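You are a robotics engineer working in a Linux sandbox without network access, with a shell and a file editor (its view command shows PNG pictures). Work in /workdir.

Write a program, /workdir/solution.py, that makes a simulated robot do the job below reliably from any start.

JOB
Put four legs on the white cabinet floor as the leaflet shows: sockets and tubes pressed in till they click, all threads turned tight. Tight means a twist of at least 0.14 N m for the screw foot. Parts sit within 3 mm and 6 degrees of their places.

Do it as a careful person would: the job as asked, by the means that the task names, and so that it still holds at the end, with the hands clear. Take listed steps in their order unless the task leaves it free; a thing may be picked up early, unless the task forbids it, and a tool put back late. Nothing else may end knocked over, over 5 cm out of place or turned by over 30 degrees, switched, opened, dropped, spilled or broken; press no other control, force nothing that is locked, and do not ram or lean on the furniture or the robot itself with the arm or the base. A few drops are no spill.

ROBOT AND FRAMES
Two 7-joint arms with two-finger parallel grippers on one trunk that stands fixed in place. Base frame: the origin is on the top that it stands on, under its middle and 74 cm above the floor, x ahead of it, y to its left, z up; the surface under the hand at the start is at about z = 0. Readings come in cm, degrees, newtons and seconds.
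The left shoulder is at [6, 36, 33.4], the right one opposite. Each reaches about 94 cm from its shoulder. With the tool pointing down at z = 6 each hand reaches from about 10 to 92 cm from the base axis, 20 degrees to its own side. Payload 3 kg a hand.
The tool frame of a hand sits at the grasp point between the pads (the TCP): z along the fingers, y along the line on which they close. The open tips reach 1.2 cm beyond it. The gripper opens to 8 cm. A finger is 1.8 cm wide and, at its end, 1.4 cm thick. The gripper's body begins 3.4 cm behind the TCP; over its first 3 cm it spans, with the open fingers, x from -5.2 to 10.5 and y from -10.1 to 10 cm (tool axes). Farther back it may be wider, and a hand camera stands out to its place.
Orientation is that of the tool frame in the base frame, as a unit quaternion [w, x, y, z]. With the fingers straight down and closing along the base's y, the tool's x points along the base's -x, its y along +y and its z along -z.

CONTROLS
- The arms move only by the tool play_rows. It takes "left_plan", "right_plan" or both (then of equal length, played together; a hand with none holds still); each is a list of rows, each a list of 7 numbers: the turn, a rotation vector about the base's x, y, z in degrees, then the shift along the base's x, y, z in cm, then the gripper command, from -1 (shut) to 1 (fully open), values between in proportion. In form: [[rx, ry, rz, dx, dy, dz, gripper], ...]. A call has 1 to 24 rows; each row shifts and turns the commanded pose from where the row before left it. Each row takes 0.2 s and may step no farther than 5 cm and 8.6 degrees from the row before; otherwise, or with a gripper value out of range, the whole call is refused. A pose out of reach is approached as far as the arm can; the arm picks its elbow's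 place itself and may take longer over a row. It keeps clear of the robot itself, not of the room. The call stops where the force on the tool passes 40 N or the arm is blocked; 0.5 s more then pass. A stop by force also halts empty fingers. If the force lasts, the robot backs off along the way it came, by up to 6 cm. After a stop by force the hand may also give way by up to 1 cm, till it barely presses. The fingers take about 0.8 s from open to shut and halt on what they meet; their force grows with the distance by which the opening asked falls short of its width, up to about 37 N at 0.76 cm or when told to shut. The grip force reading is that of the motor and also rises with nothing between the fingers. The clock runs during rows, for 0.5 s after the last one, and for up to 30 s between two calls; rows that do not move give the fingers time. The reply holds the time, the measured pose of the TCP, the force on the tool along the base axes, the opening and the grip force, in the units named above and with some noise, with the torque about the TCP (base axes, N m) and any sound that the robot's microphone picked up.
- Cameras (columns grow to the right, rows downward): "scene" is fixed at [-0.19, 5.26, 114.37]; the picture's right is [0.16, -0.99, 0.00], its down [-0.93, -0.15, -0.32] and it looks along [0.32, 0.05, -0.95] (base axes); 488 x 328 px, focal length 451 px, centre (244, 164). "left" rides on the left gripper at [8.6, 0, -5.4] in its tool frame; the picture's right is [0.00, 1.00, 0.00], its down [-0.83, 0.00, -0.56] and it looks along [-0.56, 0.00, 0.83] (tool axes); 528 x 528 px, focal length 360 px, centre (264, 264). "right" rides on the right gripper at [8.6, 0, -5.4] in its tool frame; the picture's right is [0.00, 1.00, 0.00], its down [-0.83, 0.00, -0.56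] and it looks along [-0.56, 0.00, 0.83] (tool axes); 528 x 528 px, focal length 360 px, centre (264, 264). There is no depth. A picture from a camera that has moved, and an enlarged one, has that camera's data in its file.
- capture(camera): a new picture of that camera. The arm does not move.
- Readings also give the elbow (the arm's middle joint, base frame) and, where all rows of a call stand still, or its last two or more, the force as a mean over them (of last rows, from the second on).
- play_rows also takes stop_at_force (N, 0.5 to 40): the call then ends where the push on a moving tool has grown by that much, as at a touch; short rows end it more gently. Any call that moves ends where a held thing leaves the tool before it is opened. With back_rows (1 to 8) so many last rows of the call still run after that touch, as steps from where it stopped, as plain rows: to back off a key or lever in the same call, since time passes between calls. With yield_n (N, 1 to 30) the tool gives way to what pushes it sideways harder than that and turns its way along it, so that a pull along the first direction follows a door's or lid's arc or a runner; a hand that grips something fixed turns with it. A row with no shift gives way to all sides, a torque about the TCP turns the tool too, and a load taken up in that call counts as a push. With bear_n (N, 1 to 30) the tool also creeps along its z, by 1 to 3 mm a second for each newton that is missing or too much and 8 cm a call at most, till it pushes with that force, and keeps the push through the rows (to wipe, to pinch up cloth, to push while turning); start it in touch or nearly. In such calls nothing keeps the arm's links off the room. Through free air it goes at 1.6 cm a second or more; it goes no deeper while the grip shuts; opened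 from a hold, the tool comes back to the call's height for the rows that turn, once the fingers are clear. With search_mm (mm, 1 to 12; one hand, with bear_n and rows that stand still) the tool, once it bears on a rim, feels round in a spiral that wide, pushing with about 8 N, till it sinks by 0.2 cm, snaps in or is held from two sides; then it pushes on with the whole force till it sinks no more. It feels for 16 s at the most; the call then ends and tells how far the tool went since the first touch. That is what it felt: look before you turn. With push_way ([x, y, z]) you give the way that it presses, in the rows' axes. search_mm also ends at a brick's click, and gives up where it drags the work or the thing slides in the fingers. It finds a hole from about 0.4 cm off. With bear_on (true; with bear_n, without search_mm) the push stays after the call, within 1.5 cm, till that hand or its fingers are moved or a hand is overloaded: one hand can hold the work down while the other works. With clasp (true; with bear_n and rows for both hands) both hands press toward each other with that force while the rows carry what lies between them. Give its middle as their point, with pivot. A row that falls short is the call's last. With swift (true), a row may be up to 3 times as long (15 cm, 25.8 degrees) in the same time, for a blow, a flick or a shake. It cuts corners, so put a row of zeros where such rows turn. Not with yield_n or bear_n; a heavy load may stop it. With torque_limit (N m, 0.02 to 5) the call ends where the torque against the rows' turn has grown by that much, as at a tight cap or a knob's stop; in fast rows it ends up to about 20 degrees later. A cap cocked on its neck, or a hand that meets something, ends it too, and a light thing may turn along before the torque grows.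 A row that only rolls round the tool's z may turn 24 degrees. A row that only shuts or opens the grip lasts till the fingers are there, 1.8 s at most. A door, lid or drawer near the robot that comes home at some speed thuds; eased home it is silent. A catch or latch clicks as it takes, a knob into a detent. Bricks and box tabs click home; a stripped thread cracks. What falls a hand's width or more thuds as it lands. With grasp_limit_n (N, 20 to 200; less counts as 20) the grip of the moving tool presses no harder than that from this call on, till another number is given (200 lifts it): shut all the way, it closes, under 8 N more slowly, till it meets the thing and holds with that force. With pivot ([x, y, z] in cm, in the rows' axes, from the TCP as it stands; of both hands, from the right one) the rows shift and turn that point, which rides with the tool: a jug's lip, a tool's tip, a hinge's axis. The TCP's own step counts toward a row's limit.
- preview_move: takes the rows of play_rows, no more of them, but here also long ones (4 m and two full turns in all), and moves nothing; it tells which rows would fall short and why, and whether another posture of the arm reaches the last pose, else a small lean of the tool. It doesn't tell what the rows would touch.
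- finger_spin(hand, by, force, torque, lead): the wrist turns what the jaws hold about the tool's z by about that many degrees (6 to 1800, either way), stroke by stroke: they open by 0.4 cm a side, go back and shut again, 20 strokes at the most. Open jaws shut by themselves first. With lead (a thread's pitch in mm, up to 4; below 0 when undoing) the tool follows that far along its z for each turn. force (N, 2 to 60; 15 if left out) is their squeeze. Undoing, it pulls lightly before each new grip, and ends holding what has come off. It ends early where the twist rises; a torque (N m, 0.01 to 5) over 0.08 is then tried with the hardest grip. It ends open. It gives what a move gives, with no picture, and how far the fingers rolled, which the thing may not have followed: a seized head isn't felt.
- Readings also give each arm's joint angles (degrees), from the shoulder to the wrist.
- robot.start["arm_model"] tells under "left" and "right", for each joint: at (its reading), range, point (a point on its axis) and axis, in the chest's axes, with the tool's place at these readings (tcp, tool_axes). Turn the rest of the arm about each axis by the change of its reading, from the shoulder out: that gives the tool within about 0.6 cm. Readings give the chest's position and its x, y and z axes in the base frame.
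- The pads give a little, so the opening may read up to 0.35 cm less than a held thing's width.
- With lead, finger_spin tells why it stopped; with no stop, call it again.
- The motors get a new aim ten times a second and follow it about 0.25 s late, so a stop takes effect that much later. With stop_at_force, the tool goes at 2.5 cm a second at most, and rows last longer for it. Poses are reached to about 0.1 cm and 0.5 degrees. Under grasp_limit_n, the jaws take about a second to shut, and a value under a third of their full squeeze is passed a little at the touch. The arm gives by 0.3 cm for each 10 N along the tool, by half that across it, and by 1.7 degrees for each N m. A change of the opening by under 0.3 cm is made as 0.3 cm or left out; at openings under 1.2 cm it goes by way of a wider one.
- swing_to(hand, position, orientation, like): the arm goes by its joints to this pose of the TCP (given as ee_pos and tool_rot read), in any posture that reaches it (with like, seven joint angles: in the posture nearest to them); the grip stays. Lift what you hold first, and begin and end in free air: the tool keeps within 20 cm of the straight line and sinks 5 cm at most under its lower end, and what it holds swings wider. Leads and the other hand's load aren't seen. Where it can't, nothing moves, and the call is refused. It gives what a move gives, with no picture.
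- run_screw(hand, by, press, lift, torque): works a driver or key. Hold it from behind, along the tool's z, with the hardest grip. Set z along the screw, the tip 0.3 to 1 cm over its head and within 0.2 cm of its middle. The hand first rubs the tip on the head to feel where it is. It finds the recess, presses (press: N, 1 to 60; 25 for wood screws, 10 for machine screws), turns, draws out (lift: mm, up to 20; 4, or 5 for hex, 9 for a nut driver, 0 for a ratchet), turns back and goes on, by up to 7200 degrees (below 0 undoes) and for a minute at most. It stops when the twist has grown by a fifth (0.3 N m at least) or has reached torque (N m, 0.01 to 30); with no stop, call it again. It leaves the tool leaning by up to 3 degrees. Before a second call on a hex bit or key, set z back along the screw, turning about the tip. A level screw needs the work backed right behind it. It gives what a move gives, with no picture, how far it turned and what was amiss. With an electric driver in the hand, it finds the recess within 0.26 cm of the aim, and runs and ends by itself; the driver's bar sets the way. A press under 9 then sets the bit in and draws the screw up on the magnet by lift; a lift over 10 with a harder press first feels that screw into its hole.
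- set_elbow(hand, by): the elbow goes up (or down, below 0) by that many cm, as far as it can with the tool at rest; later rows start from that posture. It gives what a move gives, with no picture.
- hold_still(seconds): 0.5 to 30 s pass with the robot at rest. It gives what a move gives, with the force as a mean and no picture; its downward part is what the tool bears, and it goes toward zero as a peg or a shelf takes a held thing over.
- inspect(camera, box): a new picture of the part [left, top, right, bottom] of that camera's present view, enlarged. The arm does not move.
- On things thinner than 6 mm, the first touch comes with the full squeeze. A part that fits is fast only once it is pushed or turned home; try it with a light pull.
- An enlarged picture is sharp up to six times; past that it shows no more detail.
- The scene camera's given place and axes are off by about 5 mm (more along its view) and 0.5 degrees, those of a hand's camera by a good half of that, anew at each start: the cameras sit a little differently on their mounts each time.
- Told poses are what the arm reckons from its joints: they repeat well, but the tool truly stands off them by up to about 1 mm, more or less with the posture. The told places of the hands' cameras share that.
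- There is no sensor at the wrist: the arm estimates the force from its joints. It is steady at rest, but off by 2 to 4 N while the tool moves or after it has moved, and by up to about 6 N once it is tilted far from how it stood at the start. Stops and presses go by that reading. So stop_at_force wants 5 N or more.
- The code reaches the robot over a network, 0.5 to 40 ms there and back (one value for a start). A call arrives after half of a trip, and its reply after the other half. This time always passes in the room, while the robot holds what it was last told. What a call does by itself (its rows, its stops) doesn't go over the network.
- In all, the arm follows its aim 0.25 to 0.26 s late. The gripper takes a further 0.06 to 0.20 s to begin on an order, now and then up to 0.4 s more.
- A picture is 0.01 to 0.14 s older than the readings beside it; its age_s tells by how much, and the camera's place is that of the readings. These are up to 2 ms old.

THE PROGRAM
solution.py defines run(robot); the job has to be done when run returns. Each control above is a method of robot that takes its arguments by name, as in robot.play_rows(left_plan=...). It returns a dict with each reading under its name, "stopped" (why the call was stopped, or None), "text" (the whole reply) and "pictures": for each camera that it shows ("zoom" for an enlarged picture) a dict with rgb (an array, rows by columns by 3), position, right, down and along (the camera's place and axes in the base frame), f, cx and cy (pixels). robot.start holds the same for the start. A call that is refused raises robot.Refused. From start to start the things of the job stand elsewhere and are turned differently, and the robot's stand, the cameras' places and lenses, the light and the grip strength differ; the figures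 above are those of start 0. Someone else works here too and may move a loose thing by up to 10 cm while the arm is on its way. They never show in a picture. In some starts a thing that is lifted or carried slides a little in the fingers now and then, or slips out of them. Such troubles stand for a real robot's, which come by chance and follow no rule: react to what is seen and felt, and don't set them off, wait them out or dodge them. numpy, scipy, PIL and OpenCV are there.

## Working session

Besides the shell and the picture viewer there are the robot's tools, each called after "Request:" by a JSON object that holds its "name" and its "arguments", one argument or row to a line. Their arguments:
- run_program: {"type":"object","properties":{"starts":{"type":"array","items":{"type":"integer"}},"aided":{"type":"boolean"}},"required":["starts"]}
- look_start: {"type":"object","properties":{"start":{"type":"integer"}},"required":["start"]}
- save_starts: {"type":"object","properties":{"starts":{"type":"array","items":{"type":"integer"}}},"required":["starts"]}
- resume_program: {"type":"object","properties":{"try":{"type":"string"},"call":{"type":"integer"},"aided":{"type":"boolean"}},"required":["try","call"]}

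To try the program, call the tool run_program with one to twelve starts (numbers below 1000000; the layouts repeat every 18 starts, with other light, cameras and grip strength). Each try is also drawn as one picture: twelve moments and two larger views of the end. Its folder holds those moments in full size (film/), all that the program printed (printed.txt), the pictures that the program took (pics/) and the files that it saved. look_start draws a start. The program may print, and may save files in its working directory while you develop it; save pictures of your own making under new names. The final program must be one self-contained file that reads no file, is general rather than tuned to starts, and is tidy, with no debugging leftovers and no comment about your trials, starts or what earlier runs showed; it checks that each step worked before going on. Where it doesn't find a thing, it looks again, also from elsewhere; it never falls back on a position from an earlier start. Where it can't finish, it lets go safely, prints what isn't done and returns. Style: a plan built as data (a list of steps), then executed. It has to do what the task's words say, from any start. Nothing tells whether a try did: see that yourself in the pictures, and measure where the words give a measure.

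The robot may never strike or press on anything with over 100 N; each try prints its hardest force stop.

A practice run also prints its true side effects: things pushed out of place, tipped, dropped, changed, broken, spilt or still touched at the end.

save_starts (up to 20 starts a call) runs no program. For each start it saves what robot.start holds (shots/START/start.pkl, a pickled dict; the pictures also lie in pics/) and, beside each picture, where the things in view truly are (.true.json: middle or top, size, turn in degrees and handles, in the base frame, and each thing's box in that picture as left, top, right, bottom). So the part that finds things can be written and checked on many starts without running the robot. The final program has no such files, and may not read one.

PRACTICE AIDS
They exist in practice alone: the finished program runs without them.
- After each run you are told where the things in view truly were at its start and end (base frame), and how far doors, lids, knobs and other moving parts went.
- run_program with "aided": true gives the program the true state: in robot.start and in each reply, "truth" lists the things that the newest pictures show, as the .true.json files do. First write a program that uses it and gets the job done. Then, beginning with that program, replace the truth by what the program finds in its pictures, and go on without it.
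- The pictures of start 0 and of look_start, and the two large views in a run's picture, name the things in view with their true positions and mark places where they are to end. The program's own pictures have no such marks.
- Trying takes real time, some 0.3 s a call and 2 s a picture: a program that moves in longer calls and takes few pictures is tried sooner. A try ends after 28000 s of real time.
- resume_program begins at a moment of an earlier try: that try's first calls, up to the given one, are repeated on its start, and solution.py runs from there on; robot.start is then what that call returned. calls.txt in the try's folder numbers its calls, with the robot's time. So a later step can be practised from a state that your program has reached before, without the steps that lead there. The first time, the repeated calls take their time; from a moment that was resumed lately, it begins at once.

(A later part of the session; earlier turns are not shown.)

View /workdir/runs/076_start411/film.png

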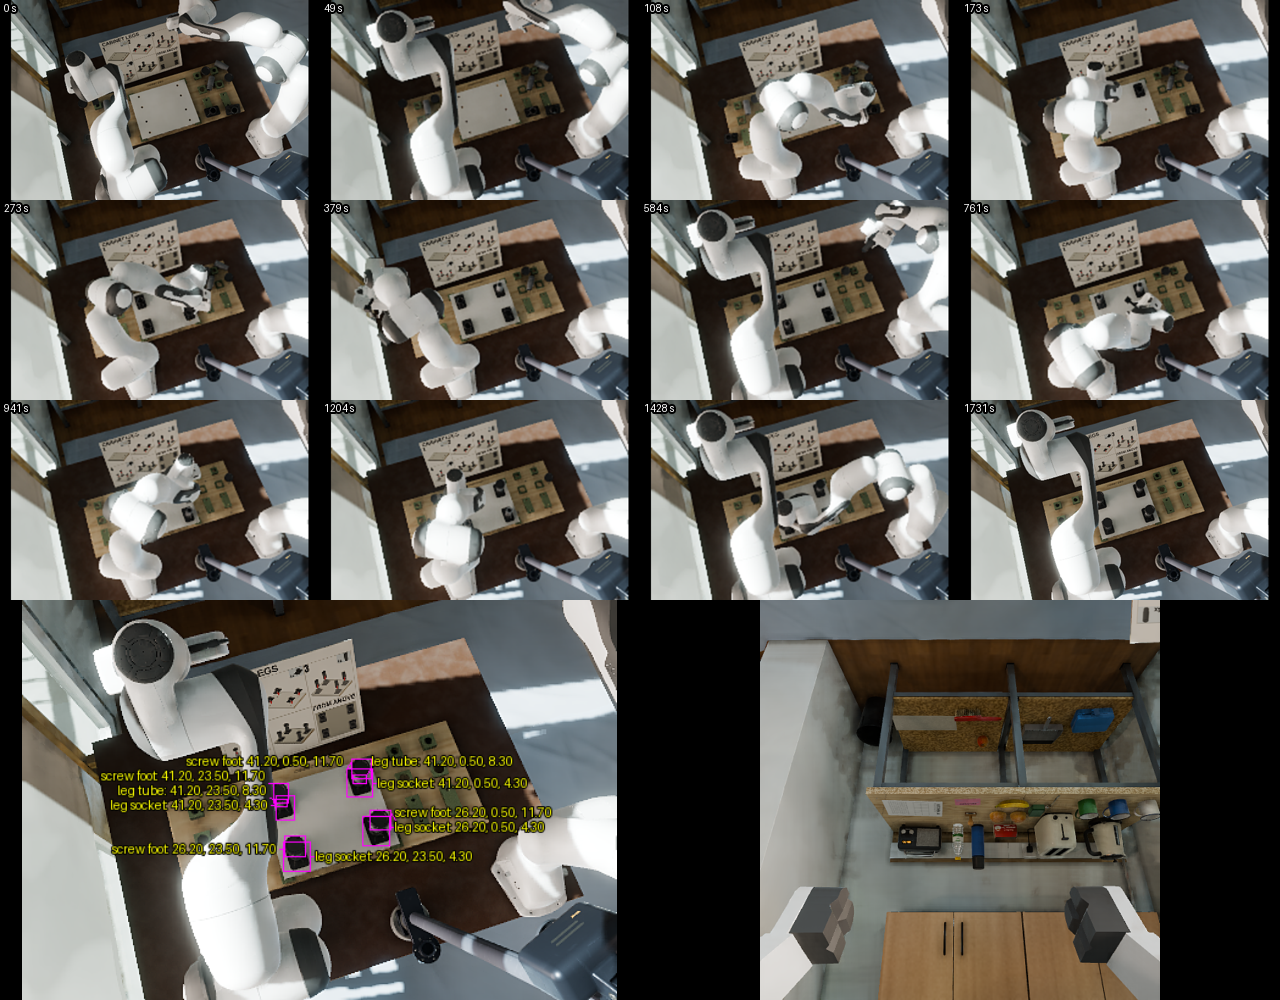

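View /workdir/pics/last076.png

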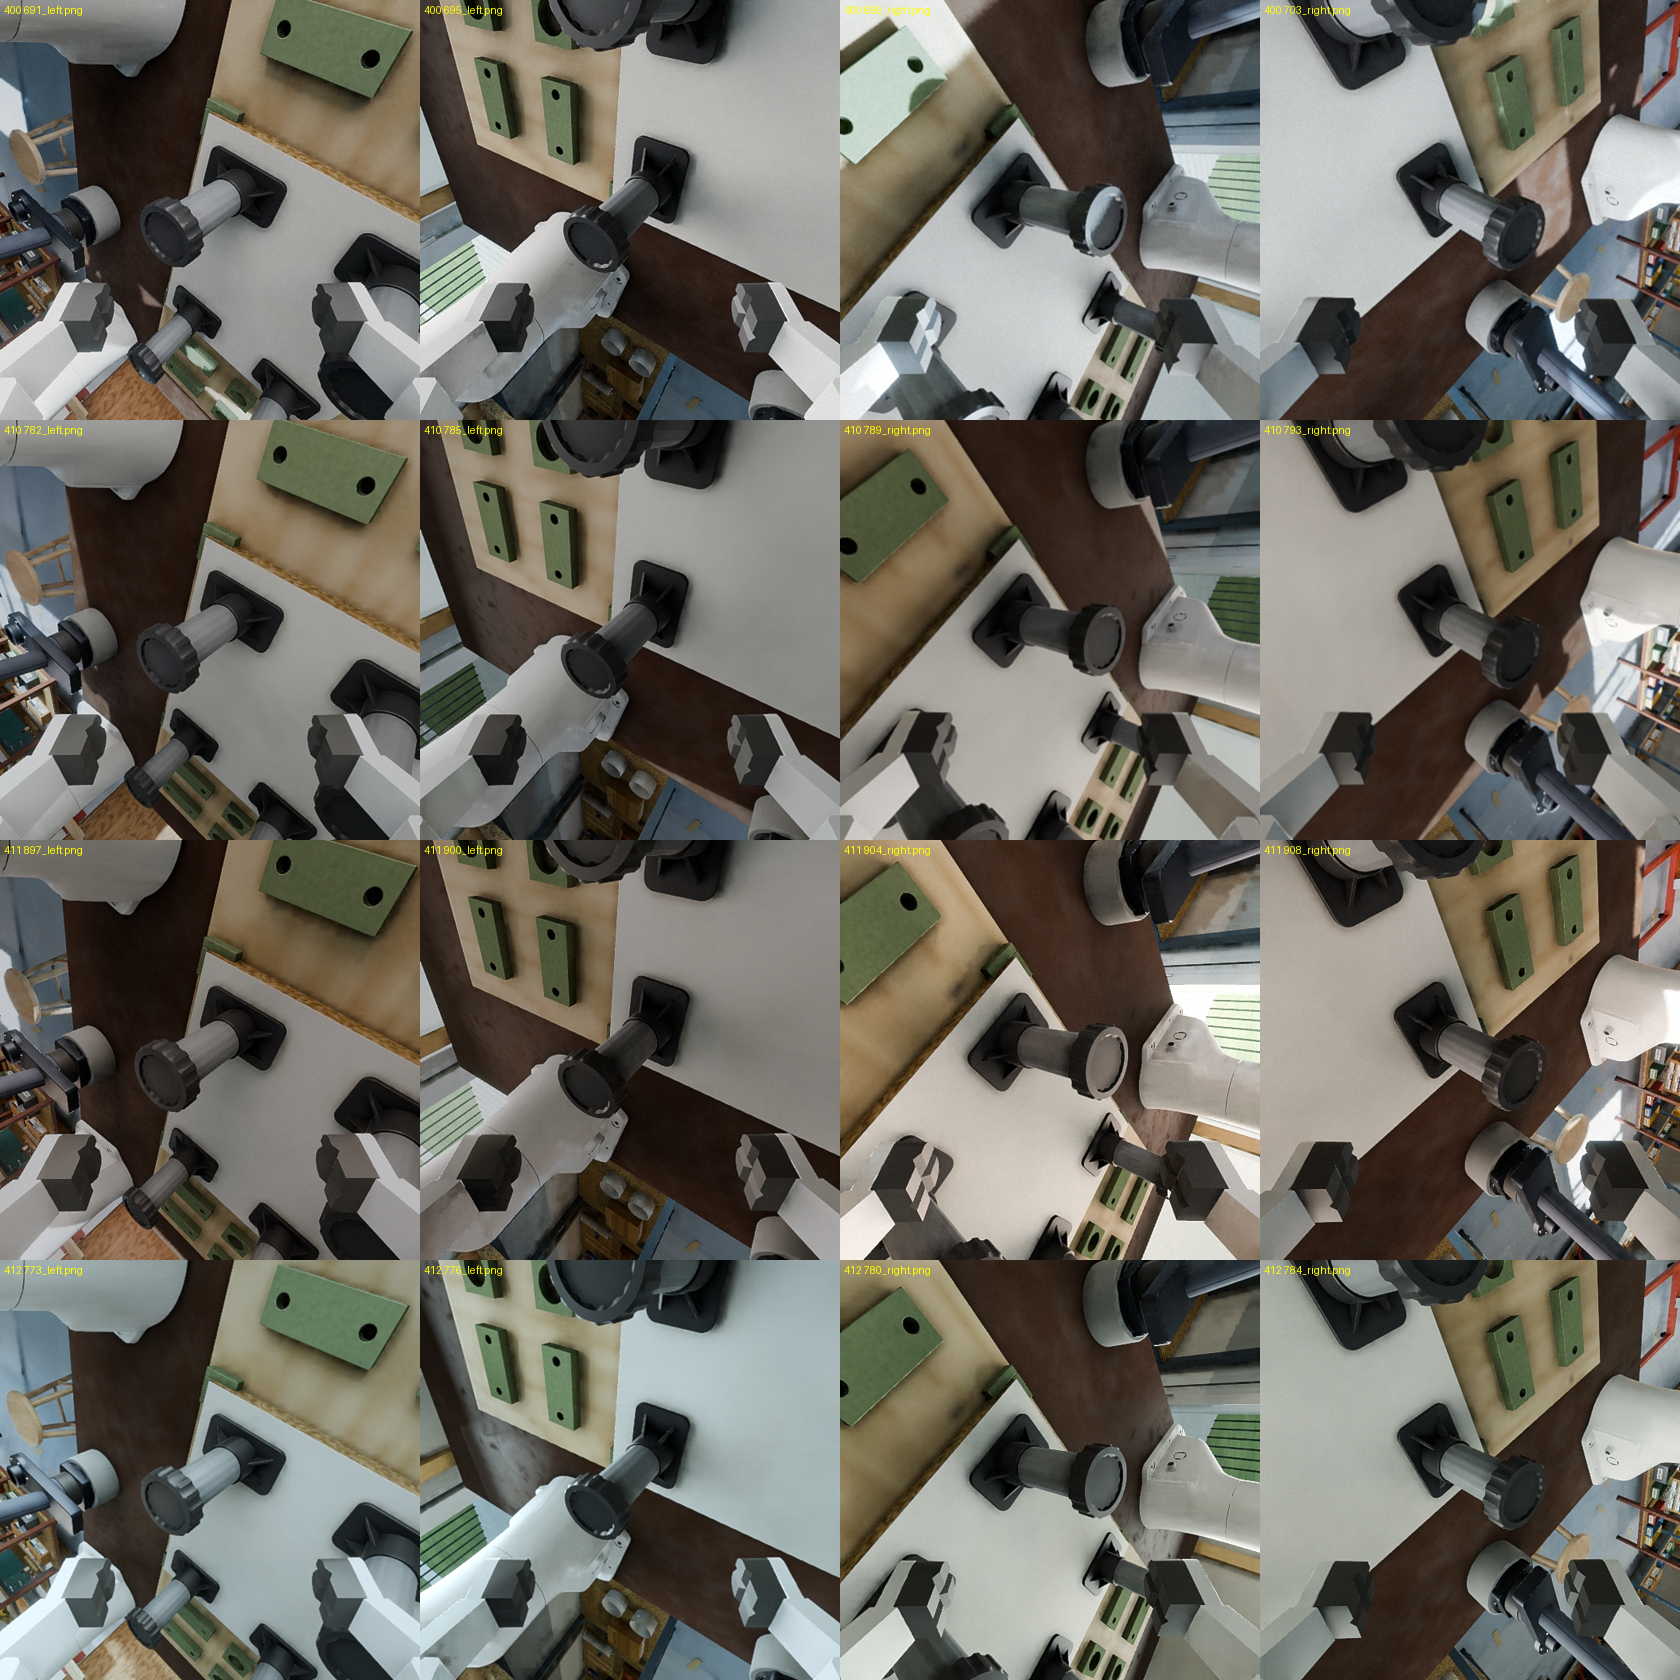

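View /workdir/pics/diff076.png

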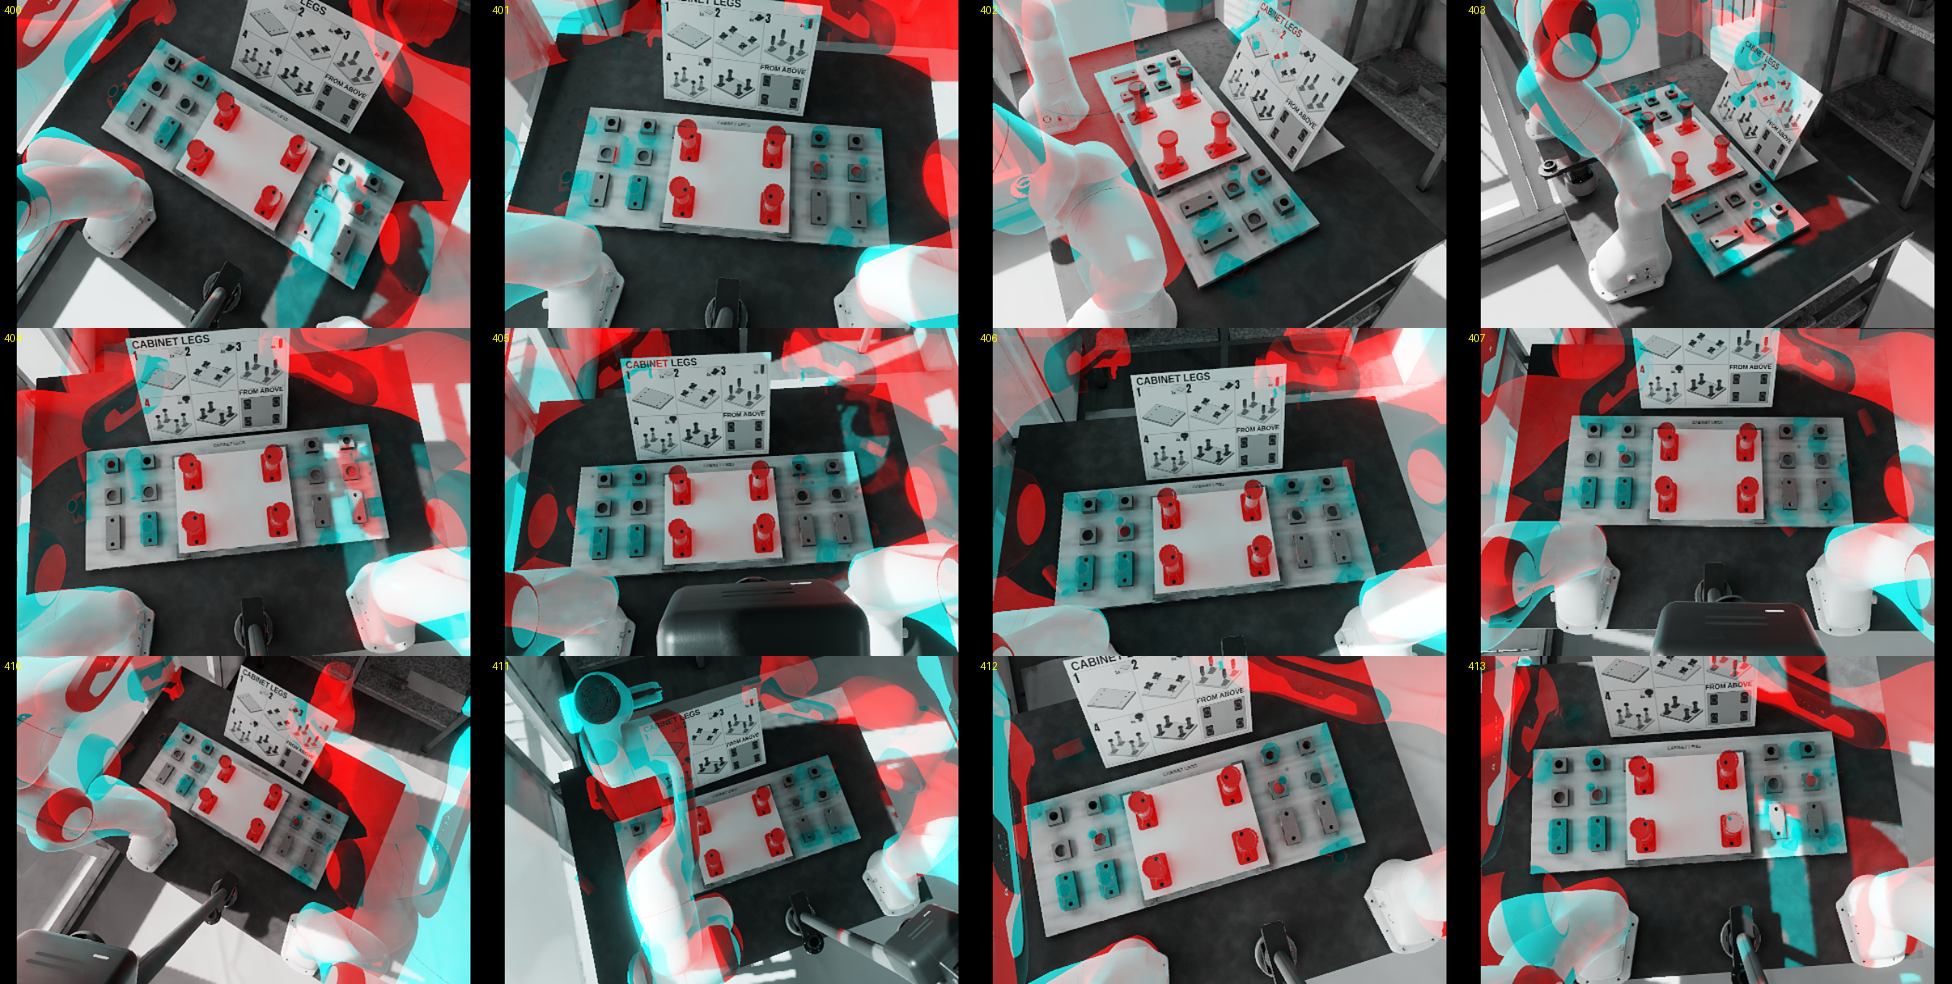

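```bash
cd /workdir && md5sum solution.py solution_076.py && grep -n -E "^import|^from|TIGHT|TORQUE" solution.py | head -20; cat runs/076_*/printed.txt | grep Setback | sed 's/.*": //' | sort | uniq -c
```

```text
201ebc78b430e52a147653170de2d342  solution.py
201ebc78b430e52a147653170de2d342  solution_076.py
9:import contextlib
10:import functools
11:import itertools
12:from dataclasses import dataclass, field
14:import cv2
15:import numpy as np
16:from scipy.optimize import least_squares
17:from scipy.sparse.csgraph import dijkstra
18:from scipy.spatial.distance import cdist
19:from scipy.spatial.transform import Rotation
258:TIGHTENING_TORQUE = 0.35    # N m: over the 0.14 asked for by more than the reading's doubt
2159:                     torque=TIGHTENING_TORQUE)
      2 a foot no longer lies where it was seen.
      1 a tube no longer lies where it was seen.
      1 no free way was found for the left arm.
      1 the foot slipped out of the fingers.
      2 the socket slipped out of the fingers.
      3 the tube slipped out of the fingers.
```

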